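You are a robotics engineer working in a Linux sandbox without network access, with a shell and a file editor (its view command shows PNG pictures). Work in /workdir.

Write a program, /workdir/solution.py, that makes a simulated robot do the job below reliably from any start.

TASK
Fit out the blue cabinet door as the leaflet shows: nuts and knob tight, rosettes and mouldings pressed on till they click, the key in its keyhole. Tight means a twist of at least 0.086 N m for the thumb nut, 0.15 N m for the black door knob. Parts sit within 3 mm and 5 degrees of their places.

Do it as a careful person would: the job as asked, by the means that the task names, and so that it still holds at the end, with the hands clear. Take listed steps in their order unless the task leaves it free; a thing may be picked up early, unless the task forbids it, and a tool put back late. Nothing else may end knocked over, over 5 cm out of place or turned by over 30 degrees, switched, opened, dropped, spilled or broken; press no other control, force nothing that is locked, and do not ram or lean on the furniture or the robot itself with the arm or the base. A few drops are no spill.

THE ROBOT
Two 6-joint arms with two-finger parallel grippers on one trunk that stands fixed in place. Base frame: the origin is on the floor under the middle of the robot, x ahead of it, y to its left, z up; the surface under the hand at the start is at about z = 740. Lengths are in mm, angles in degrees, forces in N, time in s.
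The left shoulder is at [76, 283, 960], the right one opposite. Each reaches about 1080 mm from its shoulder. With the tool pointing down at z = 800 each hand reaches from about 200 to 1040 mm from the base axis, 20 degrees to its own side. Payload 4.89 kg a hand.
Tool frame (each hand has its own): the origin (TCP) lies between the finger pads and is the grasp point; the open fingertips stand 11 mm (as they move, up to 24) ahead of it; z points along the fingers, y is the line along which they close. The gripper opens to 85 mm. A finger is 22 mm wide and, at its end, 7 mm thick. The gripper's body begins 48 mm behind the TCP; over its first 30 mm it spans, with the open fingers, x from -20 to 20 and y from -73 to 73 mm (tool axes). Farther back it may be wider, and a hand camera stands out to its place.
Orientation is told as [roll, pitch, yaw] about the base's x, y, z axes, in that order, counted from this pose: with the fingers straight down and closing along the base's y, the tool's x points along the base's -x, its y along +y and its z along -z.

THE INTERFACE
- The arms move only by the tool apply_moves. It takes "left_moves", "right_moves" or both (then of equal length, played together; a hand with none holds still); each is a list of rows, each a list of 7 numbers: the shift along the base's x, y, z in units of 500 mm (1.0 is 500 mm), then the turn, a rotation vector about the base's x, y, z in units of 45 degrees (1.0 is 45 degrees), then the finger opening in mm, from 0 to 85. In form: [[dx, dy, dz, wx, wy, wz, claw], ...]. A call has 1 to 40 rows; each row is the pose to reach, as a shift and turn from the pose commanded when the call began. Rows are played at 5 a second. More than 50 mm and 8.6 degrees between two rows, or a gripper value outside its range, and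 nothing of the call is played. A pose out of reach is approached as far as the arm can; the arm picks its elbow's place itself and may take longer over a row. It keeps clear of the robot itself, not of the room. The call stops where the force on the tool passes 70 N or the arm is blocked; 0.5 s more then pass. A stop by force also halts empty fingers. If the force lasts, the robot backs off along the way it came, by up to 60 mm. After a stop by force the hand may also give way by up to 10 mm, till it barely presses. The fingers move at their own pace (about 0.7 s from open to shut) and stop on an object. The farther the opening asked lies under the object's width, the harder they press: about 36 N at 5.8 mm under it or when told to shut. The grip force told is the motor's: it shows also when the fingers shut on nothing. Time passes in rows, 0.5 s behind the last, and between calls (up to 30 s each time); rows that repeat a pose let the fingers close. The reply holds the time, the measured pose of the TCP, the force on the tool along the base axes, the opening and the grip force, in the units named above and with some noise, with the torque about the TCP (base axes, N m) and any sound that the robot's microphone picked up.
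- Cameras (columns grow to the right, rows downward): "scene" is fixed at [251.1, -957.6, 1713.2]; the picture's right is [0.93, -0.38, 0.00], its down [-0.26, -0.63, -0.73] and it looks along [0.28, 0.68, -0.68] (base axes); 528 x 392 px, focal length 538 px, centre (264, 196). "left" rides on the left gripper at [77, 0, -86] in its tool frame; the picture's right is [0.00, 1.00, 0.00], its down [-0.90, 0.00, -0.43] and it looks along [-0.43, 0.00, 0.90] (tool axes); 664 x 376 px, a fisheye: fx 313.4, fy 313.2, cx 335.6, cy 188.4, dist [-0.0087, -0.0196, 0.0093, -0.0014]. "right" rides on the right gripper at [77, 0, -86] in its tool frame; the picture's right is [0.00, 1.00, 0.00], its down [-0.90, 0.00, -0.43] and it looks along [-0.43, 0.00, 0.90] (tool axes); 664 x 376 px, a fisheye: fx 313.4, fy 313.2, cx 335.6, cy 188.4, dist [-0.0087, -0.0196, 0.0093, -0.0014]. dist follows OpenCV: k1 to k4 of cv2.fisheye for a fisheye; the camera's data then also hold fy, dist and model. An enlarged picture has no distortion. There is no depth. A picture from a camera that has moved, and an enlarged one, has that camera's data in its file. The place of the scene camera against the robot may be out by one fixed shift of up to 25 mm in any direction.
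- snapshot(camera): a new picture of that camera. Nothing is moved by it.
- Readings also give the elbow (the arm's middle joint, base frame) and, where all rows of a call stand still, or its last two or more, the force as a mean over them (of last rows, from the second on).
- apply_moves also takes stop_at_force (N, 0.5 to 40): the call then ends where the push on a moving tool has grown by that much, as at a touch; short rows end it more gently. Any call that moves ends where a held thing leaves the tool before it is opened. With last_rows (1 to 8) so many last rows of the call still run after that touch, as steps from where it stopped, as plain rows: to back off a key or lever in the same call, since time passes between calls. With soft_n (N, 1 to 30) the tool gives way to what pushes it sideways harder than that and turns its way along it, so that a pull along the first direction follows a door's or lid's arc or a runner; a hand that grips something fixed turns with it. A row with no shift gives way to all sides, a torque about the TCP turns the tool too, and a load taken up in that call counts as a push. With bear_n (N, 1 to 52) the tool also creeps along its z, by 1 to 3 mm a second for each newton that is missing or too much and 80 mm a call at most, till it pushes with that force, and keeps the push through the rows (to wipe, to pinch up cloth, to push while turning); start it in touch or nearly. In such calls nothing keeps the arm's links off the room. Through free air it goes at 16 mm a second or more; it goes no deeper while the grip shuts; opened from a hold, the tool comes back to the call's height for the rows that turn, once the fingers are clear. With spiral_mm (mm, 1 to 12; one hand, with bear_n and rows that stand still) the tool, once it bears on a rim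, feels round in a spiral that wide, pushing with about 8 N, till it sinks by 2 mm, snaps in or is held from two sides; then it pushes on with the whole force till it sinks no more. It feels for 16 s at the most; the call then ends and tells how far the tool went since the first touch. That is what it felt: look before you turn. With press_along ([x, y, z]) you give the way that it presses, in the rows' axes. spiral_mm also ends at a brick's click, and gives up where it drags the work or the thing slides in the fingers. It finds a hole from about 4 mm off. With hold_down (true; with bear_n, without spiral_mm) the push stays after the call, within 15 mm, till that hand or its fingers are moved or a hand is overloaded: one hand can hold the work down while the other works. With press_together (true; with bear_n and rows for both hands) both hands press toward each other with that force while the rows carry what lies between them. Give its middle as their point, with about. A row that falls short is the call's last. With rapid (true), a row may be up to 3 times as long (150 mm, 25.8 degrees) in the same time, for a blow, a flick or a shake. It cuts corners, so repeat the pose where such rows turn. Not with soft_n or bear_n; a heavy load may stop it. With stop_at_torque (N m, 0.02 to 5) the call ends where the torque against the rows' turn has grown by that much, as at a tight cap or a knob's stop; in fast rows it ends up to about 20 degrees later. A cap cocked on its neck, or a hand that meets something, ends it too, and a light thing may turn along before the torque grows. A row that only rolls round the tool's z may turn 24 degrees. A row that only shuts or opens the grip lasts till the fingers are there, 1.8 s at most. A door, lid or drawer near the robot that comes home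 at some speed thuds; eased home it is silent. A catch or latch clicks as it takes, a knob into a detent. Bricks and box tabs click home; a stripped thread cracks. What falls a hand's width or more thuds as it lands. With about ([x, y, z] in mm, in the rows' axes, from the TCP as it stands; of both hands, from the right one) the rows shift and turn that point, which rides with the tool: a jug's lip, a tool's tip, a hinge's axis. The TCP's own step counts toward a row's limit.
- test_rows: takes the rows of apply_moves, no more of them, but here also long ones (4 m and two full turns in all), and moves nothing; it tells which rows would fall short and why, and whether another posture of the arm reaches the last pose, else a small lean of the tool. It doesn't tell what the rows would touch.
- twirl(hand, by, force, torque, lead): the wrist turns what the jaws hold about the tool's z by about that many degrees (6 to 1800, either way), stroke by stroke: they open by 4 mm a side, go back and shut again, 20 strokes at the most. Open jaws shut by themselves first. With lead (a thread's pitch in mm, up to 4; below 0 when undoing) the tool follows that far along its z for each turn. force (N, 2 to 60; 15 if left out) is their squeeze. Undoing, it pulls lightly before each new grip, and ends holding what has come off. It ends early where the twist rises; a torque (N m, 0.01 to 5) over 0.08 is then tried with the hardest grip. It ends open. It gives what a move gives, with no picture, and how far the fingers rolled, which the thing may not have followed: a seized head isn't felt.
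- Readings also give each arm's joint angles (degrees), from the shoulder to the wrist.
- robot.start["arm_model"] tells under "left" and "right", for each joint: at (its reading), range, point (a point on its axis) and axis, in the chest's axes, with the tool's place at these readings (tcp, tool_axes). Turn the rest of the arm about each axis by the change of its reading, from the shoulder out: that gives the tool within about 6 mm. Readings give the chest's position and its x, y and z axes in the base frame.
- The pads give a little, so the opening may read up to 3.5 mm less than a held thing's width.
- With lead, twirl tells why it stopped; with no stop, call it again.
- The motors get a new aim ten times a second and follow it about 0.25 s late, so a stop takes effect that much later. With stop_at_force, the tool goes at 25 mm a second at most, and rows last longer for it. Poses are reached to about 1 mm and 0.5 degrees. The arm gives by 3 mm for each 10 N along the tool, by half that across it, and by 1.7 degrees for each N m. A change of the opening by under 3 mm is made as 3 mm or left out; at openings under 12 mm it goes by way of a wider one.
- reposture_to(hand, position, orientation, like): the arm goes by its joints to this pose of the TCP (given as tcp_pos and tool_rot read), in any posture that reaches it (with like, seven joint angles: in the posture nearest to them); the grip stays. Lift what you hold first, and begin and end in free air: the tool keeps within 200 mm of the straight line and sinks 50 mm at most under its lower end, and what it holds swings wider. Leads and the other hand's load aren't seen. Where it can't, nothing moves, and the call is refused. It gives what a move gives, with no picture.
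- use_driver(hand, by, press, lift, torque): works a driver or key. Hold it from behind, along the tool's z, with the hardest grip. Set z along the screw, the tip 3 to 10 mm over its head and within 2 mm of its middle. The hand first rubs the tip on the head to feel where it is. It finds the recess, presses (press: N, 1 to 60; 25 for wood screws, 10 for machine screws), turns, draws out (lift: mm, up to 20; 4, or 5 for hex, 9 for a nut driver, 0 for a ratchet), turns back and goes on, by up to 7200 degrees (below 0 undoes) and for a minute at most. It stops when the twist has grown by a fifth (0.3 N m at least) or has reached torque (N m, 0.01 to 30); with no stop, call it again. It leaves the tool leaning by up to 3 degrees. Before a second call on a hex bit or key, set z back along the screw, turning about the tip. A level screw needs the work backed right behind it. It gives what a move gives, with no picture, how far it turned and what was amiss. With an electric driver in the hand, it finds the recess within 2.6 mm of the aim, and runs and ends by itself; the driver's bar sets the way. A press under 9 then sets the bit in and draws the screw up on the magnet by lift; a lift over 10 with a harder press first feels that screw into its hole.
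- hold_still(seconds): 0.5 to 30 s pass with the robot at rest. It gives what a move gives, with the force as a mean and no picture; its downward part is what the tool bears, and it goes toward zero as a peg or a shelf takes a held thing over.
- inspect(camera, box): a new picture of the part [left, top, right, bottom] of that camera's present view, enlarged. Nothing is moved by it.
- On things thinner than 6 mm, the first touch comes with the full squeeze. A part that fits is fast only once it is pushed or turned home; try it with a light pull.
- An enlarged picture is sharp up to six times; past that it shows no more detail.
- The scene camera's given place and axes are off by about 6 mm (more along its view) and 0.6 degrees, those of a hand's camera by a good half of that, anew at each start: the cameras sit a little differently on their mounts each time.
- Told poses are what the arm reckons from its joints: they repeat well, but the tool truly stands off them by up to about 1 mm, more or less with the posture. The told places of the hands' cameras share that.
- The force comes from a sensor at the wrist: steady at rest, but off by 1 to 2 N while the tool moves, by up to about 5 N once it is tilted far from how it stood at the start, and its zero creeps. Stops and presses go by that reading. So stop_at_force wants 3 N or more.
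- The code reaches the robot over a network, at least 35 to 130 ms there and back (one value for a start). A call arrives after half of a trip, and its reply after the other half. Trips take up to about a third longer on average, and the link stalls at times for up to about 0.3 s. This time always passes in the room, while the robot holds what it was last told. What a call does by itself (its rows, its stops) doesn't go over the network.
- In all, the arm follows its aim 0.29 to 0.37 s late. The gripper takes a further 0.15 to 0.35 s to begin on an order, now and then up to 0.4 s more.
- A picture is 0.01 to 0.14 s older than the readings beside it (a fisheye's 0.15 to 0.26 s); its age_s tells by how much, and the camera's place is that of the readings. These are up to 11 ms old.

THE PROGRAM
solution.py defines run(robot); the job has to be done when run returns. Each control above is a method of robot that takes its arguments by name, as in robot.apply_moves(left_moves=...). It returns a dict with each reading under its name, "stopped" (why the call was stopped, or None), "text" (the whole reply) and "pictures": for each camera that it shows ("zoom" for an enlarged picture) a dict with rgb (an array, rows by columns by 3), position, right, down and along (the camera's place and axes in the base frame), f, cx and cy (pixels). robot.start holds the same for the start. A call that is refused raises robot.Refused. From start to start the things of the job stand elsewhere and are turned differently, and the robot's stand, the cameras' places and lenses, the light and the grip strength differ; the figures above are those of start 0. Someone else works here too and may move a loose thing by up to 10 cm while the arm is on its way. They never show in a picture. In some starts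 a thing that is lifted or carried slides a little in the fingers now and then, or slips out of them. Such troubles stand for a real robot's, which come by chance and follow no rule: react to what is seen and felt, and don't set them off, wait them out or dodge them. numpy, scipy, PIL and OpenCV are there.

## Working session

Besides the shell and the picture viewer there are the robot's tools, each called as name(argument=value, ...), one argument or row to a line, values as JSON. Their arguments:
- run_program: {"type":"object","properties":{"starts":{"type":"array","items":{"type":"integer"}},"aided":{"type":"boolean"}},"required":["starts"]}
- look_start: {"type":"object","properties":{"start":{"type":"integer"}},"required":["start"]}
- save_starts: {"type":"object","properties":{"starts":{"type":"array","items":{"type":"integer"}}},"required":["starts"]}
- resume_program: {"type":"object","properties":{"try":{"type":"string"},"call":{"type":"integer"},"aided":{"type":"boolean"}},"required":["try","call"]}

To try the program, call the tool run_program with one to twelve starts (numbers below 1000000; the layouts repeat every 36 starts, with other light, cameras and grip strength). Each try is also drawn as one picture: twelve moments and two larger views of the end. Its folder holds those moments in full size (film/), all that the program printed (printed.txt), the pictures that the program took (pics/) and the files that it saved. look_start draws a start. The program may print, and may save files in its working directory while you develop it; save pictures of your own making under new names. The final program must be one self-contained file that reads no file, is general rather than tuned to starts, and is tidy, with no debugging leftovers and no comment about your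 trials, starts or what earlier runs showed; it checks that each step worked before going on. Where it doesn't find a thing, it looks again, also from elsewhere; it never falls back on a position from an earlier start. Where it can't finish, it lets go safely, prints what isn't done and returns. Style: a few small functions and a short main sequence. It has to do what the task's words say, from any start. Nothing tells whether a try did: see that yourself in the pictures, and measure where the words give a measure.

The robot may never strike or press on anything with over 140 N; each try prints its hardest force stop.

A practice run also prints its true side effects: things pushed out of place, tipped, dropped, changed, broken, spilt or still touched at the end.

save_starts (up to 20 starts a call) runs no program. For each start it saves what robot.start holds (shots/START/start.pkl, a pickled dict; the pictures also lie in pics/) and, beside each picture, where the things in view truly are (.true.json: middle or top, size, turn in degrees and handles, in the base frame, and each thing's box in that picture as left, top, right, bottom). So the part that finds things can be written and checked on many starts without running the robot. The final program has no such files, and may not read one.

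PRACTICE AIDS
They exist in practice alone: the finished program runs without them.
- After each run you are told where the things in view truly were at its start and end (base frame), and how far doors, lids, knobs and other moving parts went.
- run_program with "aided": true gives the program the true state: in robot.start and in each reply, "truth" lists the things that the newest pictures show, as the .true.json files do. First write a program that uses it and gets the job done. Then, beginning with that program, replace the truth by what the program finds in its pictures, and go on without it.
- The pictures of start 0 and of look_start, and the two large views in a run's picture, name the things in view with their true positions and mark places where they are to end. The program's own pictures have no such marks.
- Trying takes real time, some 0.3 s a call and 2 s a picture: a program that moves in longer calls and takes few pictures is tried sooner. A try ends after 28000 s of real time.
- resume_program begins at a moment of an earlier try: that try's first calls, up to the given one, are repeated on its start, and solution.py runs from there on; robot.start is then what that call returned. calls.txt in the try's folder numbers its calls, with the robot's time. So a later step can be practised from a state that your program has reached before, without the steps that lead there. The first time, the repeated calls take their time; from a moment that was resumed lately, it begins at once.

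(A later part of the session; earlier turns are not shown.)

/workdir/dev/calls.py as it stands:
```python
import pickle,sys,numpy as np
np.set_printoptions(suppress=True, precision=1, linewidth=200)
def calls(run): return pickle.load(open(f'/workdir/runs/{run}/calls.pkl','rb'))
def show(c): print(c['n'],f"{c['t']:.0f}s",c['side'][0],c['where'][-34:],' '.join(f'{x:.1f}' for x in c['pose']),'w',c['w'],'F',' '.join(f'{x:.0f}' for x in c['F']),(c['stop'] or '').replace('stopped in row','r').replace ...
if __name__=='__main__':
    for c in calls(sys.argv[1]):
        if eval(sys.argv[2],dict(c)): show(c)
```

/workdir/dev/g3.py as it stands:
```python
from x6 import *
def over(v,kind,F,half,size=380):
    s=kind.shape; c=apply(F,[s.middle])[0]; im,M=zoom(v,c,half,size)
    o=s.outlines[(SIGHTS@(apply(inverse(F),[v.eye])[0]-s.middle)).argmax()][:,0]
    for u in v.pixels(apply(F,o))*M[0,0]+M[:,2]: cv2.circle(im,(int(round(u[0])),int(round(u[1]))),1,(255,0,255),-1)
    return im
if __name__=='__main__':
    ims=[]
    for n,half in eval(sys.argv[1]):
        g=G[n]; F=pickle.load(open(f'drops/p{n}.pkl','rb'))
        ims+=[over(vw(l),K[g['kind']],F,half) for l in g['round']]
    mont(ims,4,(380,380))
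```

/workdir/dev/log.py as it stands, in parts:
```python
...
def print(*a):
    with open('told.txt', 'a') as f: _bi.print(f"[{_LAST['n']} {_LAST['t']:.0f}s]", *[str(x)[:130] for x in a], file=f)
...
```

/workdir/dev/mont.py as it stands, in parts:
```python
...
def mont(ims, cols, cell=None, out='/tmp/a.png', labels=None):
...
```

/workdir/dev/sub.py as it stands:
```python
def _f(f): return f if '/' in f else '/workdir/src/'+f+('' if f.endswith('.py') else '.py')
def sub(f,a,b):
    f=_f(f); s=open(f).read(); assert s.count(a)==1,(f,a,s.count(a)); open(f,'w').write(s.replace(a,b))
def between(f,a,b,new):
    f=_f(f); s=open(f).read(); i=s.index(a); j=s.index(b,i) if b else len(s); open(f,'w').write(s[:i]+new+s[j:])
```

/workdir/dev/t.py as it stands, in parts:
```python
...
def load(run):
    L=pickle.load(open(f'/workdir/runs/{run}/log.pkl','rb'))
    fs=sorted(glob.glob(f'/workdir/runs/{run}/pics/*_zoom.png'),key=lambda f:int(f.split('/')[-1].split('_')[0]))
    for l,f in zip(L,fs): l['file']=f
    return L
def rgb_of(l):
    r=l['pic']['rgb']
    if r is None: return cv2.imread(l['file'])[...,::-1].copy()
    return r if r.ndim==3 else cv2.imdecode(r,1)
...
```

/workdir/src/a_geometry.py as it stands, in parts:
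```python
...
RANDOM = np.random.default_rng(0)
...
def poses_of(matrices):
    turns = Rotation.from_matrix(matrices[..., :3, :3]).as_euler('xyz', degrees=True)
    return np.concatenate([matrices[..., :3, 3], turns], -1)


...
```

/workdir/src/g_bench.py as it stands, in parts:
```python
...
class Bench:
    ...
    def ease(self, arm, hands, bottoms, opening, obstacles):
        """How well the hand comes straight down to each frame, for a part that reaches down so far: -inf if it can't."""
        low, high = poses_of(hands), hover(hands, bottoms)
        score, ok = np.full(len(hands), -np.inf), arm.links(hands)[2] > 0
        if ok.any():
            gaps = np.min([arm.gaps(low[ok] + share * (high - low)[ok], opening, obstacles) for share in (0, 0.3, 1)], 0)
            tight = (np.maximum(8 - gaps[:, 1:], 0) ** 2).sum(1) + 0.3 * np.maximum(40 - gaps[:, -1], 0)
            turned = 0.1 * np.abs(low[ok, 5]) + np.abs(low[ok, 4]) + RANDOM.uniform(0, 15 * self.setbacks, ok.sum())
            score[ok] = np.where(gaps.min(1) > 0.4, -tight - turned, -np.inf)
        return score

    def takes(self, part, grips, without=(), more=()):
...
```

```bash
cd /workdir/dev; export OMP_NUM_THREADS=1 OPENBLAS_NUM_THREADS=1; python - <<'E'
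from sub import *
sub('g_bench',"turned = 0.1 * np.abs(low[ok, 5]) + np.abs(low[ok, 4]) + RANDOM.uniform(0, 15 * self.setbacks, ok.sum())","turned = 0.1 * np.abs(low[ok, 5]) + np.abs(low[ok, 4]) + low[ok, 4] ** 2 / 200")
sub('g_bench',"""-tight - turned, -np.inf)
        return score
""","""-tight - turned, -np.inf)
        return score - RANDOM.uniform(0, 15 * self.setbacks, len(hands))
""")
E
sed -n 18,31p ../runs/023_start6/printed.txt | cut -c1-150; python calls.py 023_start6 "750<n<780"
```

```text
[486 844s] INJECTED drop of rosette at [644. 143. 855.]
[486 844s] search rosette
[512 900s] examine rosette [549.  68. 786.] (array([548.,  66., 785.]), 'tilt 31 q 0.69')
[522 926s] put_down rosette
[542 953s] examine rosette [445.  60. 747.] (array([457.1,  57. , 747.2]), 'tilt 0 q 0.77')
[692 1229s] INJECTED drop of long moulding at [681.  45. 854.]
[692 1229s] search long moulding
[718 1283s] examine long moulding [683.  25. 788.] (array([682.6,  25.2, 788.3]), 'tilt 6 q 0.62')
[729 1315s] put_down long moulding
[750 1350s] examine long moulding [420.  35. 747.] (array([420.3,  31.2, 746.7]), 'tilt 0 q 0.54')
[794 1451s] examine long moulding [684.  60. 779.] (array([677.4,  59.2, 782.3]), 'tilt 28 q 0.57')
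[806 1481s] put_down long moulding
[832 1524s] examine long moulding [446. -15. 747.] (array([445. , -17. , 746.7]), 'tilt 0 q 0.61')
[899 1648s] examine key [650. 428. 779.] (array([650.2, 429. , 780.1]), 'tilt 5 q 0.55')
751 1362s r fit/<genexpr>/advance/aim/go 371.6 -311.8 1029.6 -0.3 0.1 36.3 w 85.3 F 0 1 0  
752 1364s r fit/<genexpr>/advance/aim/go 329.8 -399.9 1060.6 -0.1 -0.1 0.2 w 85.3 F -0 0 0  
753 1366s l fit/<genexpr>/advance/aim/go 419.8 31.2 854.0 0.2 0.2 -60.0 w 85.3 F -0 0 0  
754 1367s l <genexpr>/advance/aim/picture/stay 420.1 31.6 854.3 0.1 -0.2 -60.0 w 85.3 F -0 1 0  
756 1370s l /advance/install/take/descend/stay 420.1 31.5 854.3 0.1 -0.2 -60.0 w 24.1 F -0 1 0  
757 1370s l expr>/advance/install/take/descend 421.6 33.1 816.0 0.1 -0.1 -59.9 w 24.1 F -0 1 0  
758 1372s l expr>/advance/install/take/descend 421.2 32.2 782.0 0.1 -0.1 -60.0 w 24.1 F -0 0 0  
759 1374s l expr>/advance/install/take/descend 421.0 32.5 765.9 0.1 -0.1 -60.5 w 24.1 F -0 0 0  
760 1376s l genexpr>/advance/install/take/stay 421.0 32.5 765.9 0.1 -0.1 -60.5 w 18.0 F -0 0 0  
761 1377s l fit/<genexpr>/advance/install/take 420.8 32.7 853.5 0.1 0.0 -60.5 w 18.0 F -1 1 -0  
762 1382s l pr>/advance/install/carry/carry/go 684.6 60.2 854.0 -0.4 0.2 90.2 w 18.0 F -1 0 0  
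763 1383s l nexpr>/advance/install/carry/carry 684.2 60.1 826.2 -0.1 0.2 90.2 w 18.0 F -0 -0 1  
764 1384s l vance/install/line_up/picture/stay 684.3 60.1 825.8 0.1 0.1 90.2 w 18.0 F 0 0 -0  
766 1385s l expr>/advance/install/set_on/lower 684.7 60.1 818.0 0.1 0.1 90.2 w 18.0 F -0 0 0  
767 1387s l expr>/advance/install/set_on/lower 684.5 60.4 809.5 0.1 0.1 89.7 w 18.0 F -0 -0 0  
768 1389s l expr>/advance/install/set_on/lower 684.6 60.5 802.6 0.1 0.1 89.7 w 18.0 F -0 -0 0 r 8 (left hand): TOUCH 
769 1406s l nexpr>/advance/install/set_on/stay 683.6 61.7 797.7 -1.4 1.0 92.5 w 18.7 F 15 -10 3  ['the left tool went since the first touch: [-0.9, 1.3, -1.3]']
770 1409s l fit/<genexpr>/advance/install/stay 683.7 62.5 795.8 -1.4 0.6 92.7 w 18.7 F 6 -3 36  
771 1411s l dvance/install/release/let_go/stay 683.8 62.5 796.0 -1.1 0.7 91.9 w 24.1 F -0 0 0  
772 1413s l pr>/advance/install/release/let_go 680.5 65.7 797.2 -0.8 0.2 93.4 w 24.8 F 6 -1 -2  
773 1414s l dvance/install/release/let_go/lift 678.0 66.1 857.8 -0.5 0.0 93.5 w 24.1 F -0 0 0  
774 1417s l xpr>/advance/install/press_home/go 330.3 294.2 1059.2 -0.1 -0.1 -0.1 w 24.1 F -0 0 0  
775 1422s r xpr>/advance/install/press_home/go 684.8 59.3 865.2 0.0 0.1 30.2 w 0.0 F -0 0 -0  
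776 1425s r >/advance/install/press_home/lower 683.8 59.7 825.5 0.0 0.1 30.2 w 0.0 F 0 1 1  
777 1426s r >/advance/install/press_home/lower 684.0 59.6 815.8 0.0 0.1 30.2 w 0.0 F -0 0 1  
778 1428s r >/advance/install/press_home/lower 684.2 59.8 813.1 0.0 0.1 30.2 w 0.0 F -0 0 1 r 6 (right hand): TOUCH 
779 1430s r r>/advance/install/press_home/stay 687.3 60.2 812.7 -0.4 -0.4 29.9 w 0.0 F -0 -2 34  
```

```bash
cd /workdir/dev; export OMP_NUM_THREADS=1 OPENBLAS_NUM_THREADS=1; python calls.py 023_start6 "845<n<860"; cat x11.py; cat v.py | head -30; python - <<'E'
from v import *
L=load('023_start6')
ls=[l for l in L if 740<l['n']<766]
for l in ls: print(l['n'],l['tag'][-40:],l['pose'].round(1), l['plan'] and poses_of(l['plan'][1]).round(1))
mont([rgb_of(l) for l in ls[-4:]],2,(700,700))
E
```

```text
846 1556s l nexpr>/advance/install/carry/carry 684.8 59.5 825.6 -0.1 -0.2 -90.0 w 18.0 F -0 0 0  
847 1557s l vance/install/line_up/picture/stay 684.8 59.6 825.8 -0.1 -0.2 -90.0 w 18.0 F -0 0 -0  
849 1558s l expr>/advance/install/set_on/lower 684.0 59.9 818.0 0.1 0.1 -90.0 w 18.0 F -0 0 -0  
850 1560s l expr>/advance/install/set_on/lower 684.0 59.9 809.3 0.2 0.2 -90.0 w 18.0 F -1 0 0  
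851 1562s l expr>/advance/install/set_on/lower 684.5 60.1 803.6 0.1 0.2 -90.0 w 18.0 F -0 1 0 r 8 (left hand): TOUCH 
852 1569s l nexpr>/advance/install/set_on/stay 683.9 61.1 799.0 0.1 0.1 -89.6 w 18.0 F 1 -0 1 r 5 (left hand): it sank and bears again, or is held from two sides ['the left tool went since the first touch: [-0.5, 0.8, -4.6]']
853 1572s l fit/<genexpr>/advance/install/stay 684.0 60.8 795.8 0.5 0.0 -89.7 w 18.0 F -8 3 36  ['heard: snap']
854 1574s l dvance/install/release/let_go/stay 684.0 60.8 795.8 0.6 0.0 -89.8 w 24.1 F -0 0 0  
855 1576s l pr>/advance/install/release/let_go 683.7 61.3 798.5 -0.1 0.0 -89.8 w 24.1 F -1 -0 -0  
856 1577s l dvance/install/release/let_go/lift 683.3 61.4 858.4 -0.1 0.0 -89.8 w 24.1 F -0 0 -0  
857 1580s l fit/<genexpr>/advance/aim/go 329.8 295.0 1059.9 -0.1 -0.5 0.1 w 24.1 F -0 0 0  
858 1584s r fit/<genexpr>/advance/aim/go 917.6 -245.3 854.9 -0.1 0.3 63.7 w 85.3 F 0 0 -0  
859 1586s r <genexpr>/advance/aim/picture/stay 917.8 -245.3 854.0 -0.1 0.3 63.7 w 85.3 F -0 0 -0  
from v import *
from g3 import over
def redo(run,n,kind,point,reps=3,hue=None):
    L=load(run); R=[l for l in L if l['n']<=n and 'look_round' in l['tag']][-4:]
    l=R[0]; point=np.array(point,float)
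    ob=[(l['door'],DOOR[:6])]+[(l['leaflet']@p,pr) for p,pr in LEAFLET]+[(p,K[k].solid) for k,p in l['fitted']]+[(p,K[k].solid) for k,p,q,s in l['seen'] if s and length(p[:2,3]-point[:2])>10]
    vs=[vw(x) for x in R]
    for v,x in zip(vs,R): v.table_hue=x.get('hue',np.median(table_hues(v,l['door']),0))
    scans=[Scan(v,kind,point,ob) for v in vs]; r=15+kind.shape.radius/4; ims=[]
    for _ in range(reps):
        t=time.time(); pl=likely_places(scans,scatter(kind.shape,point,r,l['door']),ob,1)
        p,s=best_place(scans,pl); print(poses_of(p),Part(kind,p).middle,'%.2f %.0fs'%(s,time.time()-t))
    mont([over(v,kind,p,kind.shape.radius+8) for v in vs],4,(380,380))
    return scans,p
if __name__=='__main__':
    scans,p=redo(sys.argv[1],int(sys.argv[2]),K[sys.argv[3]],eval(sys.argv[4]))
from t import *
K={k.name:k for k in UPRIGHT_KINDS+[KEY]}
def crop(v,F,k,half,size=300,extra=(),at=None):
    loops=[apply(F,k.outline(apply(inverse(F),[v.eye])[0])[:,0])] if k else [F[None,:3,3]]
    px=v.pixels(np.vstack(loops)); c=px.mean(0) if at is None else v.pixels(np.array([at]))[0]; h=half*v.focal/length(v.eye-F[:3,3]); sc=size/2/h
    M=np.array([[sc,0,size/2-c[0]*sc],[0,sc,size/2-c[1]*sc]]); im=cv2.warpAffine(v.rgb,M,(size,size),flags=cv2.INTER_CUBIC); dots(im,px*sc+M[:,2])
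    for e in extra: dots(im,v.pixels(e)*sc+M[:,2],(0,255,0))
    return im
741 ce/examine/examine/scan_round/look_round [427.9  86.5 950.    0.    0.2 -97.8] None
744 ce/examine/examine/scan_round/look_round [303.2  30.8 910.2   0.2   0.    2. ] None
747 ce/examine/examine/scan_round/look_round [404.4 -81.9 909.9  -0.3   0.1  81.9] None
750 ce/examine/examine/scan_round/look_round [538.1  38.2 909.9   0.1  -0.1 182. ] None
755 fit/<genexpr>/advance/aim [420.1  31.6 854.3   0.1  -0.2 -60. ] [420.4  31.  740.   -0.   -0.  -60.3]
765 fit/<genexpr>/advance/install/line_up [684.3  60.1 825.8   0.1   0.1  90.2] [421.   32.9 740.   -0.   -0.  -60.1]
```

View /tmp/a.png

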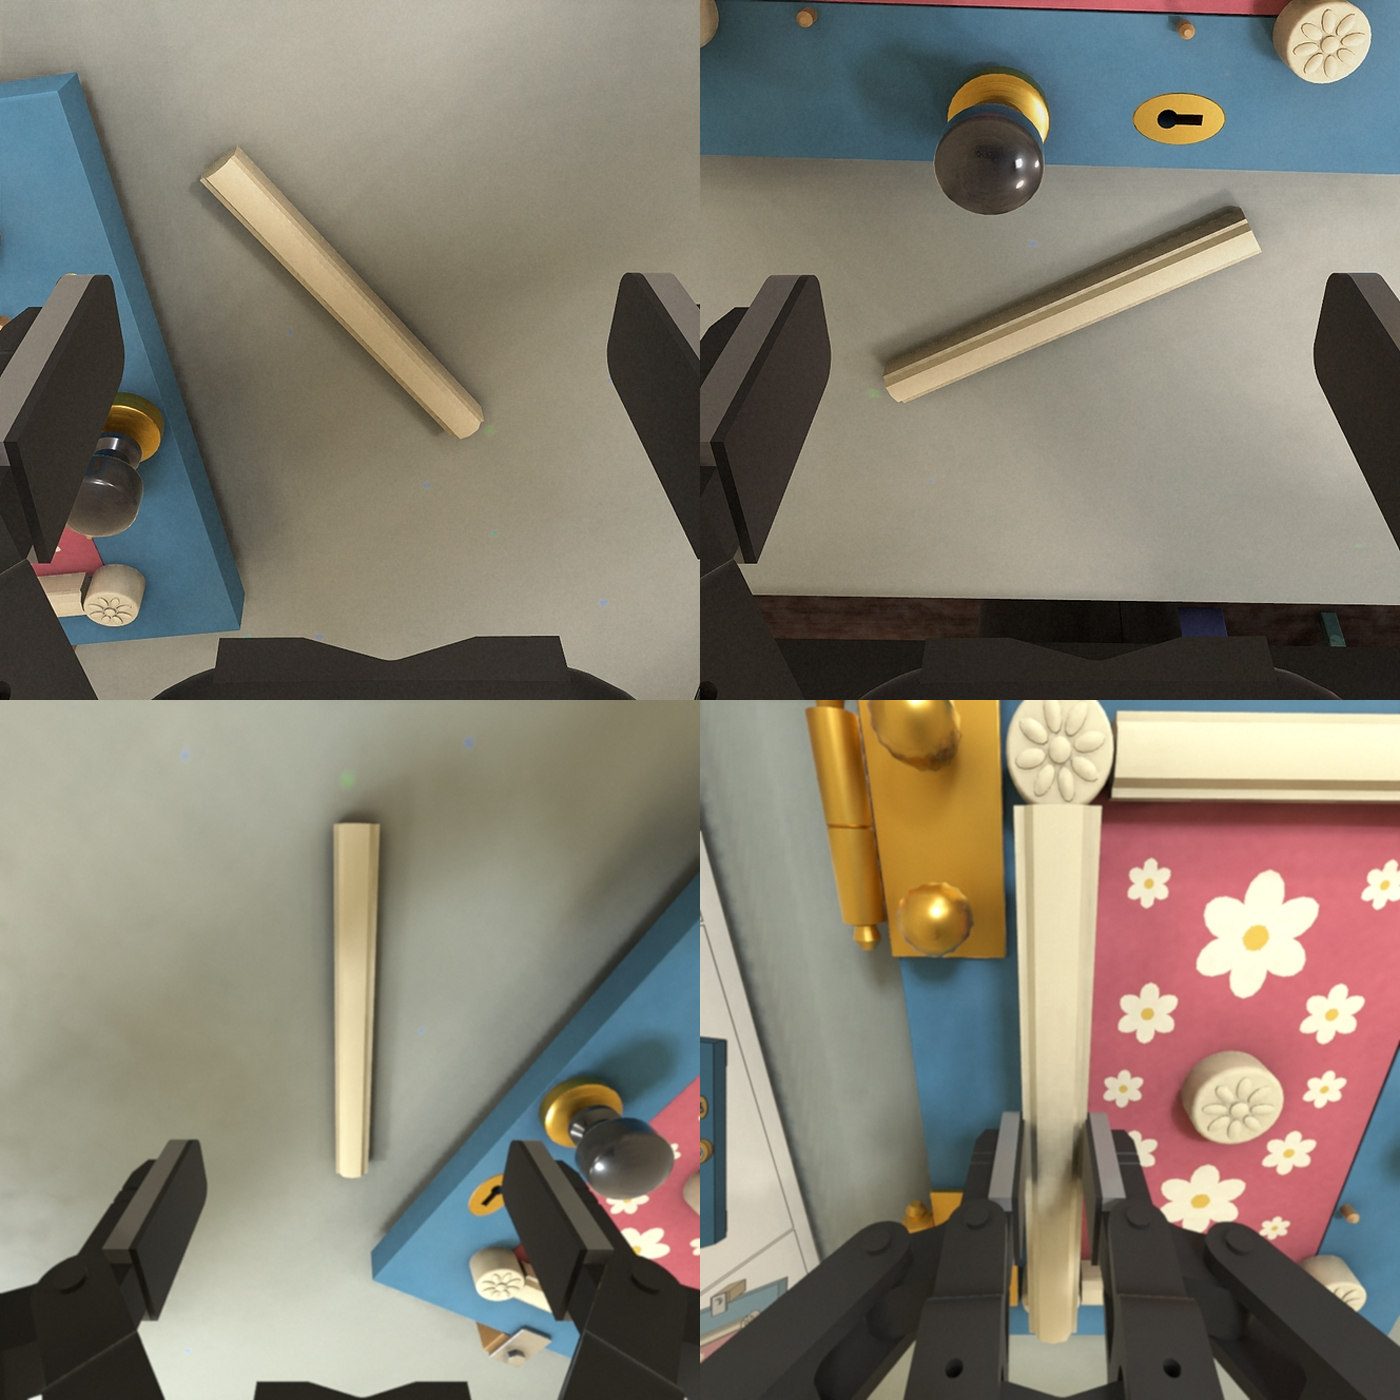

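```bash
cd /workdir/dev; export OMP_NUM_THREADS=1 OPENBLAS_NUM_THREADS=1; python calls.py 023_start4 "'let_go' in where and step in (0,2,8,9,13,15,17)" | cut -c1-150; grep -n "let_go" -A4 ../runs/023_start4/solution.py 2>/dev/null | head; ls ../runs/023_start4; sed -n 853,857p ../runs/023_start6/calls.txt | cut -c1-400
```

```text
114 179s l dvance/install/release/let_go/stay 791.5 46.1 799.9 0.1 0.1 -90.2 w 18.0 F -0 1 1  
115 181s l pr>/advance/install/release/let_go 791.1 45.4 819.6 0.1 0.1 -90.2 w 18.0 F -0 1 -0  
116 182s l dvance/install/release/let_go/lift 791.4 45.3 857.6 0.1 0.1 -90.2 w 18.0 F 0 1 -0  
184 308s l dvance/install/release/let_go/stay 767.1 66.7 809.5 0.0 -0.1 0.3 w 23.5 F 0 0 -0  
185 310s l pr>/advance/install/release/let_go 767.4 66.7 829.8 0.0 -0.1 0.3 w 23.5 F 0 0 -0  
186 311s l dvance/install/release/let_go/lift 767.4 67.7 858.3 0.0 -0.1 0.3 w 23.5 F 0 0 -0  
469 826s r dvance/install/release/let_go/stay 670.3 -39.1 795.8 -0.8 0.0 1.2 w 38.4 F -0 -1 0  
470 827s r pr>/advance/install/release/let_go 670.4 -36.6 813.8 -0.8 0.0 1.9 w 38.4 F -0 -1 -0  
471 828s r dvance/install/release/let_go/lift 669.7 -36.9 858.2 -0.8 0.0 1.9 w 38.4 F -0 -0 -0  
491 863s l dvance/install/release/let_go/stay 733.7 61.9 798.7 -0.3 -0.9 0.0 w 32.0 F 1 0 0  
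492 865s l pr>/advance/install/release/let_go 732.7 62.5 805.6 0.0 -0.5 -0.1 w 32.0 F 1 -0 -0  
493 866s l dvance/install/release/let_go/lift 732.9 62.4 858.1 0.0 -0.6 0.0 w 32.0 F 1 0 -1  
608 1060s r dvance/install/release/let_go/stay 670.3 62.0 796.2 0.0 -0.2 0.1 w 24.1 F -1 -1 0  
609 1062s r pr>/advance/install/release/let_go 669.1 62.2 799.2 0.1 -0.2 0.1 w 24.1 F -1 -1 -0  
610 1063s r dvance/install/release/let_go/lift 669.5 61.8 857.6 0.0 -0.2 0.1 w 24.1 F -1 -1 -0  
648 1127s r dvance/install/release/let_go/stay 733.7 -39.5 796.4 0.3 -0.1 -90.1 w 24.1 F -1 -1 0  
649 1128s r pr>/advance/install/release/let_go 734.5 -40.4 798.9 0.0 -0.2 -90.1 w 24.1 F -1 -0 0  
650 1129s r dvance/install/release/let_go/lift 734.0 -40.2 857.7 -0.1 -0.2 -90.1 w 24.1 F -1 -0 -0  
710 1240s l dvance/install/release/let_go/stay 573.6 -97.8 819.2 0.0 0.1 89.9 w 13.9 F 2 1 -0  
711 1241s l pr>/advance/install/release/let_go 573.3 -98.0 839.0 0.0 0.1 89.9 w 13.9 F 1 0 -0  
712 1242s l dvance/install/release/let_go/lift 573.3 -97.6 857.5 0.0 0.1 89.9 w 13.9 F 2 0 -1  
1454:def let_go(arm, opening):
1455-    """Opens the fingers, draws them back and lifts them."""
1456-    arm.stay(opening)
1457-    arm.move(poses_of(frames(arm.pose) @ frame(z=20)), step=10)
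1458-    lift(arm)
--
1494:    let_go(bench.held.arm, bench.held.grip.opening)
1495-    bench.held = None
1496-
1497-
calls.pkl
calls.txt
film
film.png
log.pkl
pics
printed.txt
solution.py
853 1571.8 s apply_moves
854 1574.3 s apply_moves
855 1575.5 s apply_moves
856 1576.8 s apply_moves
857 1579.9 s apply_moves
```

```bash
cd /workdir/dev; export OMP_NUM_THREADS=1 OPENBLAS_NUM_THREADS=1; cat > sp.py <<'E'
from calls import *
import glob
for pat in sys.argv[1:]:
  for d in sorted(glob.glob(f'/workdir/runs/{pat}_start*')):
    try: C=calls(d.split('/')[-1])
    except Exception: continue
    for i,c in enumerate(C):
        if 'spiral_mm' in c['opts']:
            nx=C[i+1]; 
            print(d.split('/')[-1][2:],c['n'],c['side'][0],c['plan'][0][:7] if c.get('plan') else c.get('step'),'%.0fs'%(c['t']-C[i-1]['t']),'F',np.round(c['F']).astype(int),'dyaw %.1f'%(c['pose'][5]-C[i-1]['pose'][5]),(c['stop'] or 'NONE').split(': ')[-1][:30],[e.split(': ')[-1] for e in c['extra']],'SNAP' if any('snap' in e for e in nx['extra']) else '')
E
python sp.py 018 019 020 021 022 023
```

```text
8_start3 678 r long mo 8s F [0 1 3] dyaw 0.5 it sank and bears again, or is ['[0.0, -1.0, 0.2]'] 
8_start3 712 l key 18s F [ 4 -1  5] dyaw 0.2 NONE ['[-1.1, 0.0, -0.9]'] 
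8_start7 219 r thumb n 6s F [2 1 0] dyaw 0.0 it sank and bears again, or is ['[-0.2, -0.1, 0.0]'] 
9_start0 371 l rosette 7s F [1 1 1] dyaw 0.1 it sank and bears again, or is ['[-0.5, -0.6, -0.1]'] SNAP
9_start0 456 r short m 5s F [-1  0  1] dyaw -1.1 it sank and bears again, or is ['[-0.3, 0.8, 0.1]'] SNAP
9_start0 510 r long mo 6s F [0 0 0] dyaw 0.4 it sank and bears again, or is ['[-0.5, 0.5, -0.1]'] SNAP
9_start11 557 r long mo 17s F [0 4 6] dyaw -0.6 NONE ['[0.1, 0.7, -0.2]'] 
9_start11 596 r long mo 18s F [5 4 7] dyaw -2.0 NONE ['[-0.5, -0.5, -1.0]'] 
9_start12 356 l rosette 6s F [-2  1  2] dyaw 0.0 it sank and bears again, or is ['[0.6, -0.8, 0.1]'] SNAP
9_start15 234 r thumb n 18s F [0 1 1] dyaw -1.0 it sank and bears again, or is ['[-2.7, 18.3, -11.2]'] 
9_start15 364 l knob 17s F [-1 -2  8] dyaw -0.3 NONE ['[0.0, 0.0, -0.2]'] 
9_start15 719 r long mo 10s F [0 0 1] dyaw 1.8 it sank and bears again, or is ['[-0.7, -2.1, -5.3]'] 
9_start15 777 r long mo 9s F [ 0 -1  2] dyaw 0.7 it sank and bears again, or is ['[-4.6, 1.3, -0.8]'] 
9_start17 401 r rosette 6s F [1 1 0] dyaw 0.1 it sank and bears again, or is ['[-0.9, -0.8, 0.2]'] SNAP
9_start17 562 r long mo 6s F [1 1 1] dyaw 0.3 it sank and bears again, or is ['[-0.6, -1.1, -4.5]'] 
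9_start17 602 l key 18s F [-4  0  7] dyaw -0.4 NONE ['[-1.0, 1.0, -0.7]'] 
9_start19 403 r rosette 6s F [0 1 1] dyaw 0.0 it sank and bears again, or is ['[-0.7, -1.1, 0.2]'] SNAP
9_start19 426 r rosette 7s F [1 2 2] dyaw 0.4 it sank and bears again, or is ['[-0.7, -1.1, 0.2]'] SNAP
9_start19 450 l rosette 6s F [1 1 2] dyaw 0.1 it sank and bears again, or is ['[-0.7, -1.0, 0.2]'] SNAP
9_start19 528 r short m 18s F [-9  8  8] dyaw 0.1 NONE ['[0.9, -1.1, -0.7]'] 
9_start19 559 r long mo 4s F [0 0 2] dyaw 0.1 it sank and bears again, or is ['[-0.6, -1.3, -9.2]'] SNAP
9_start19 584 r long mo 4s F [0 0 2] dyaw -0.1 it sank and bears again, or is ['[-0.3, -1.6, -6.0]'] 
9_start19 624 l key 18s F [ 2 -1  5] dyaw -0.5 NONE ['[1.0, -0.1, -1.0]'] 
0_start38 391 r short m 17s F [-15   2  10] dyaw -3.1 NONE ['[2.9, 0.2, -1.8]'] 
0_start39 137 l thumb n 4s F [1 0 1] dyaw 0.0 it sank and bears again, or is ['[-0.3, 0.0, 0.0]'] 
0_start39 294 r panel 17s F [-2 -2  7] dyaw -0.6 NONE ['[0.3, 0.7, -0.6]'] 
0_start39 326 r panel 7s F [0 2 0] dyaw -0.5 it sank and bears again, or is ['[0.2, -1.4, -1.7]'] 
0_start39 444 r short m 17s F [-2  2  5] dyaw -0.4 NONE ['[1.8, 2.4, -0.3]'] 
0_start39 476 r short m 6s F [-2  0  1] dyaw 2.7 it sank and bears again, or is ['[1.9, 2.1, 0.1]'] 
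0_start41 286 r panel 17s F [ 6 -1  6] dyaw 0.6 NONE ['[-1.4, -1.7, -0.6]'] 
0_start41 371 r short m 7s F [2 2 2] dyaw -0.3 it sank and bears again, or is ['[-0.9, -0.6, 0.2]'] SNAP
0_start41 392 r short m 9s F [0 1 2] dyaw 0.2 it sank and bears again, or is ['[-0.4, -0.5, -3.2]'] SNAP
0_start42 486 l rosette 17s F [-1 -2  8] dyaw -0.6 NONE ['[-0.4, 0.3, -0.3]'] 
0_start42 574 r short m 18s F [-2  0  6] dyaw 0.2 NONE ['[0.7, 0.4, -2.1]'] 
0_start42 606 r short m 17s F [0 3 6] dyaw 0.3 NONE ['[4.3, 0.3, -3.0]'] 
0_start44 467 r short m 12s F [0 0 2] dyaw 0.0 it sank and bears again, or is ['[-1.1, 0.3, -11.0]'] SNAP
0_start46 390 l rosette 3s F [ 0 -1  2] dyaw 0.0 it sank and bears again, or is ['[0.6, -1.1, -5.7]'] SNAP
0_start46 434 r rosette 8s F [0 1 1] dyaw 0.2 it sank and bears again, or is ['[-0.8, -1.3, -4.3]'] SNAP
0_start46 455 r short m 17s F [-14  -3  10] dyaw 2.3 NONE ['[-1.4, -0.4, -3.2]'] 
0_start46 540 l key 18s F [0 2 7] dyaw -0.1 NONE ['[0.3, 0.4, -0.6]'] 
0_start49 315 r panel 17s F [-2 -3  6] dyaw 5.1 NONE ['[1.9, 1.3, -0.1]'] 
0_start49 347 r panel 17s F [ -2 -17   7] dyaw 2.1 NONE ['[1.8, 1.6, -0.1]'] 
0_start49 394 l rosette 8s F [1 0 1] dyaw -0.4 it sank and bears again, or is ['[-1.3, 0.4, -4.4]'] SNAP
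0_start52 424 r short m 6s F [1 0 0] dyaw 0.2 it sank and bears again, or is ['[-0.9, -0.2, -0.4]'] 
2_start0 552 r long mo 17s F [-6 -5 12] dyaw -1.6 NONE ['[-0.4, 1.5, -1.7]'] 
2_start4 770 r rosette 8s F [-1  0  1] dyaw 0.1 it sank and bears again, or is ['[-0.4, -1.1, -4.2]'] SNAP
2_start4 951 r long mo 2s F [-1 -1  3] dyaw 0.5 it sank and bears again, or is ['[-0.1, -0.3, -4.3]'] 
3_start1 848 l rosette 6s F [-2 -1  3] dyaw -0.7 it sank and bears again, or is ['[1.2, 0.5, 0.2]'] SNAP
3_start1 920 r short m 5s F [0 0 1] dyaw 0.1 it sank and bears again, or is ['[0.4, 0.8, 0.2]'] SNAP
3_start1 1010 l long mo 5s F [-1  0  2] dyaw 0.1 it sank and bears again, or is ['[-0.6, 1.1, -9.1]'] SNAP
3_start15 427 r panel 5s F [ 0 -1  1] dyaw -0.6 it sank and bears again, or is ['[0.1, 1.2, -0.1]'] 
3_start15 649 l rosette 5s F [-2  1  2] dyaw -0.5 it sank and bears again, or is ['[0.9, -0.6, 0.2]'] 
3_start15 736 r short m 7s F [1 2 1] dyaw 0.1 it sank and bears again, or is ['[-1.1, -0.4, 0.1]'] SNAP
3_start15 919 l key 17s F [ 0 -3  3] dyaw 0.0 NONE ['[-0.6, 2.0, -1.0]'] 
3_start2 672 r long mo 18s F [-9 -7 10] dyaw -2.4 NONE ['[-0.3, -0.1, -1.7]'] 
3_start2 701 r long mo 8s F [1 0 0] dyaw 0.7 it sank and bears again, or is ['[-1.1, 0.7, 0.0]'] 
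3_start3 680 l rosette 5s F [ 1 -1  0] dyaw -0.1 it sank and bears again, or is ['[-0.8, 1.0, 0.0]'] SNAP
3_start3 723 l rosette 5s F [0 0 1] dyaw -0.2 it sank and bears again, or is ['[0.8, 1.0, 0.0]'] 
3_start3 837 l rosette 6s F [0 0 0] dyaw 0.1 it sank and bears again, or is ['[-0.5, 0.7, 0.1]'] SNAP
3_start4 468 r panel 18s F [-2 -7  5] dyaw 1.2 NONE ['[0.0, 0.4, -0.7]'] 
3_start4 489 l rosette 5s F [2 0 1] dyaw 0.0 it sank and bears again, or is ['[-1.1, 0.3, 0.1]'] SNAP
3_start4 669 r long mo 6s F [-1 -1  1] dyaw -0.1 it sank and bears again, or is ['[-0.5, -1.0, 0.3]'] 
3_start6 471 r panel 5s F [-1  0  2] dyaw -0.1 it sank and bears again, or is ['[0.6, 1.5, 0.0]'] 
3_start6 623 l rosette 7s F [-1  0  1] dyaw -0.1 it sank and bears again, or is ['[0.7, 0.8, -4.6]'] 
3_start6 653 r short m 7s F [0 1 1] dyaw 0.0 it sank and bears again, or is ['[-0.6, -0.5, 0.1]'] SNAP
3_start6 675 l short m 8s F [0 1 1] dyaw 0.1 it sank and bears again, or is ['[-1.1, -0.2, 0.2]'] SNAP
3_start6 769 l long mo 18s F [ 15 -10   3] dyaw 2.8 NONE ['[-0.9, 1.3, -1.3]'] 
3_start6 852 l long mo 8s F [1 0 1] dyaw 0.4 it sank and bears again, or is ['[-0.5, 0.8, -4.6]'] SNAP
3_start7 709 r long mo 7s F [1 0 1] dyaw 0.0 it sank and bears again, or is ['[-0.6, -1.1, -4.3]'] SNAP
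3_start7 731 l long mo 9s F [1 0 4] dyaw 1.0 it sank and bears again, or is ['[-0.4, -0.6, -0.4]'] 
3_start7 774 l key 18s F [-3  2  9] dyaw 0.3 NONE ['[0.7, 1.0, -0.7]'] 
```

```bash
cd /workdir/dev; export OMP_NUM_THREADS=1 OPENBLAS_NUM_THREADS=1; python calls.py 022_start0 "549<n<566" | cut -c1-200;  python calls.py 023_start2 "669<n<705" | cut -c1-200; python calls.py 023_start15 "916<n<922" | cut -c1-200; python calls.py 023_start4 "465<n<470" | cut -c1-200
```

```text
550 1692s r expr>/advance/install/set_on/lower 684.3 -40.0 808.4 0.0 -0.2 89.9 w 18.0 F 0 -0 -1  
551 1694s r expr>/advance/install/set_on/lower 684.0 -40.2 802.1 0.0 -0.2 89.9 w 18.0 F 0 1 -1 r 8 (right hand): TOUCH 
552 1712s r nexpr>/advance/install/set_on/stay 684.1 -38.5 797.1 -0.3 0.5 88.3 w 18.3 F -6 -5 12  ['the right tool went since the first touch: [-0.4, 1.5, -1.7]']
553 1714s r fit/<genexpr>/advance/install/stay 684.1 -38.0 795.9 -0.5 0.4 88.1 w 18.3 F -15 -9 36  
554 1716s r dvance/install/release/let_go/stay 684.0 -38.1 796.2 -0.3 0.4 88.4 w 23.9 F 0 -0 -1  
555 1718s r pr>/advance/install/release/let_go 685.7 -36.4 800.4 -0.1 0.1 86.9 w 23.9 F 1 0 -0  
556 1719s r dvance/install/release/let_go/lift 685.9 -36.6 858.8 -0.1 0.1 86.9 w 23.9 F 0 0 -1  
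557 1722s r xpr>/advance/install/press_home/go 683.7 -40.8 865.1 -0.2 0.1 -0.3 w 0.0 F -0 -1 -1  
558 1724s r >/advance/install/press_home/lower 684.1 -40.5 824.9 0.2 0.0 -0.2 w 0.0 F 0 -0 0  
559 1726s r >/advance/install/press_home/lower 684.3 -40.3 815.5 0.2 -0.1 -0.2 w 0.0 F 0 0 0  
560 1728s r >/advance/install/press_home/lower 683.9 -40.4 810.3 0.2 0.0 -0.2 w 0.0 F 0 -1 0 r 9 (right hand): TOUCH 
561 1731s r r>/advance/install/press_home/stay 684.3 -40.5 808.7 -0.2 -0.1 0.3 w 0.0 F -10 -5 35  ['heard: snap']
562 1732s r nce/install/press_home/let_go/stay 684.2 -40.4 808.7 -0.2 -0.1 0.3 w 0.0 F -10 -5 35  
563 1733s r /advance/install/press_home/let_go 684.2 -40.5 810.7 -0.2 0.1 0.3 w 0.0 F 0 -0 -0  
564 1734s r nce/install/press_home/let_go/lift 683.9 -40.2 858.6 -0.2 0.1 0.3 w 0.0 F 0 -0 -0  
565 1737s r fit/<genexpr>/advance/aim/go 782.6 -41.2 854.6 0.0 -0.1 72.3 w 85.2 F -1 0 -0  
670 1143s r expr>/advance/install/set_on/lower 734.6 -40.9 809.7 0.1 0.1 89.8 w 17.9 F 1 -0 0  
671 1145s r expr>/advance/install/set_on/lower 734.7 -40.7 804.0 0.1 0.1 89.8 w 17.9 F 1 -0 -0 r 8 (right hand): TOUCH 
672 1163s r nexpr>/advance/install/set_on/stay 734.1 -40.9 797.7 0.3 0.6 87.4 w 18.9 F -9 -7 10  ['the right tool went since the first touch: [-0.3, -0.1, -1.7]']
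673 1166s r fit/<genexpr>/advance/install/stay 733.9 -40.1 796.0 -0.2 0.3 87.2 w 18.9 F -15 -9 35  
674 1168s r dvance/install/release/let_go/stay 733.6 -40.0 796.2 -0.1 0.4 88.1 w 24.1 F 1 -1 -0  
675 1169s r pr>/advance/install/release/let_go 735.5 -38.7 799.6 0.2 0.0 86.6 w 24.1 F 1 -0 -0  
676 1170s r dvance/install/release/let_go/lift 735.3 -38.9 858.4 0.2 0.0 86.6 w 24.1 F 1 -0 -1  
677 1174s r xpr>/advance/install/press_home/go 734.0 -40.9 864.8 0.0 0.0 -0.1 w 0.0 F 1 -0 -1  
678 1176s r >/advance/install/press_home/lower 733.7 -41.5 824.8 0.0 0.0 0.0 w 0.0 F 1 -0 0  
679 1177s r >/advance/install/press_home/lower 733.8 -41.4 815.1 0.0 0.1 0.0 w 0.0 F 0 -0 0  
680 1179s r >/advance/install/press_home/lower 733.9 -41.2 810.1 0.0 0.0 0.0 w 0.0 F 0 0 0 r 8 (right hand): TOUCH 
681 1182s r r>/advance/install/press_home/stay 733.9 -41.2 808.7 0.0 -0.2 0.1 w 0.0 F -9 -5 35  ['heard: snap']
682 1183s r nce/install/press_home/let_go/stay 733.8 -41.2 808.7 0.0 -0.2 0.1 w 0.0 F -9 -5 36  
683 1184s r /advance/install/press_home/let_go 733.7 -41.1 810.6 0.0 0.0 0.0 w 0.0 F 1 0 -0  
684 1185s r nce/install/press_home/let_go/lift 733.7 -41.0 858.2 0.0 0.0 0.0 w 0.0 F 1 -0 -1  
685 1189s r fit/<genexpr>/advance/aim/go 714.4 -342.0 854.2 0.2 0.2 88.1 w 85.2 F 0 -0 -0  
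686 1189s r <genexpr>/advance/aim/picture/stay 714.5 -341.8 854.6 0.0 0.3 88.1 w 85.2 F 1 -0 -0  
688 1192s r /advance/install/take/descend/stay 714.5 -341.8 854.5 0.0 0.2 88.1 w 24.1 F 1 0 -0  
689 1192s r expr>/advance/install/take/descend 715.3 -340.9 816.3 0.1 0.1 88.1 w 24.1 F 1 -0 0  
690 1194s r expr>/advance/install/take/descend 714.9 -341.3 782.2 0.0 -0.1 88.1 w 24.1 F 1 -0 0  
691 1196s r expr>/advance/install/take/descend 714.8 -341.2 766.1 0.0 -0.1 88.1 w 24.1 F 1 -0 0  
692 1198s r genexpr>/advance/install/take/stay 714.7 -341.2 766.1 0.0 -0.1 88.6 w 17.9 F 1 -0 -0  
693 1199s r fit/<genexpr>/advance/install/take 714.4 -341.2 853.9 0.0 -0.1 88.6 w 17.9 F 1 -0 -0  
694 1202s r pr>/advance/install/carry/carry/go 605.6 14.2 854.2 0.2 0.1 90.0 w 17.9 F 2 0 -1  
695 1202s r nexpr>/advance/install/carry/carry 606.0 13.0 826.5 -0.1 -0.1 90.0 w 17.9 F 1 -0 -0  
696 1203s r vance/install/line_up/picture/stay 606.0 12.6 826.2 0.0 -0.1 90.0 w 17.9 F 1 -0 -0  
698 1204s r expr>/advance/install/set_on/lower 606.7 13.3 817.6 0.0 -0.1 90.0 w 17.9 F 2 0 -0  
699 1206s r expr>/advance/install/set_on/lower 606.8 13.3 808.9 0.0 -0.1 90.0 w 17.9 F 0 -0 -0  
700 1208s r expr>/advance/install/set_on/lower 606.5 13.5 804.0 0.0 -0.1 90.0 w 17.9 F 1 -1 0 r 7 (right hand): TOUCH 
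701 1215s r nexpr>/advance/install/set_on/stay 605.3 14.1 799.4 -0.5 0.0 90.7 w 17.9 F 1 -0 0 r 5 (right hand): it sank and bears again, or is held from two sides ['the right tool went since the first
702 1217s r dvance/install/release/let_go/stay 605.4 14.1 799.4 -0.5 0.0 90.7 w 24.4 F 1 0 0  
703 1218s r pr>/advance/install/release/let_go 604.9 14.0 819.0 -0.5 0.0 90.7 w 24.4 F 1 -1 -1  
704 1219s r dvance/install/release/let_go/lift 604.7 13.8 857.4 -0.5 0.0 90.7 w 24.4 F 1 -0 -0  
917 1650s l expr>/advance/install/set_on/lower 623.1 -97.4 838.8 -0.1 -0.1 90.3 w 4.0 F -2 0 -0  
918 1653s l expr>/advance/install/set_on/lower 622.9 -97.2 823.0 0.1 0.4 90.3 w 4.0 F -2 -0 1 r 17 (left hand): TOUCH 
919 1671s l nexpr>/advance/install/set_on/stay 622.5 -95.5 822.1 -0.2 0.7 90.3 w 4.0 F -0 -3 3  ['the left tool went since the first touch: [-0.6, 2.0, -1.0]']
920 1673s l dvance/install/release/let_go/stay 622.5 -95.5 822.1 -0.2 0.8 90.3 w 14.0 F -2 -0 0  
921 1674s l pr>/advance/install/release/let_go 621.7 -94.3 839.5 0.1 0.1 90.3 w 14.0 F -2 -0 -0  
466 803s r expr>/advance/install/set_on/lower 669.7 -39.0 812.6 0.0 0.0 -0.1 w 31.6 F -1 -1 -1  
467 806s r expr>/advance/install/set_on/lower 670.2 -39.3 799.7 0.3 0.0 0.0 w 31.6 F -0 -1 -0 r 13 (right hand): TOUCH 
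468 824s r nexpr>/advance/install/set_on/stay 670.5 -39.0 795.8 -0.8 0.0 1.2 w 31.6 F -2 -7 5  ['the right tool went since the first touch: [0.0, 0.4, -0.7]']
469 826s r dvance/install/release/let_go/stay 670.3 -39.1 795.8 -0.8 0.0 1.2 w 38.4 F -0 -1 0  
```

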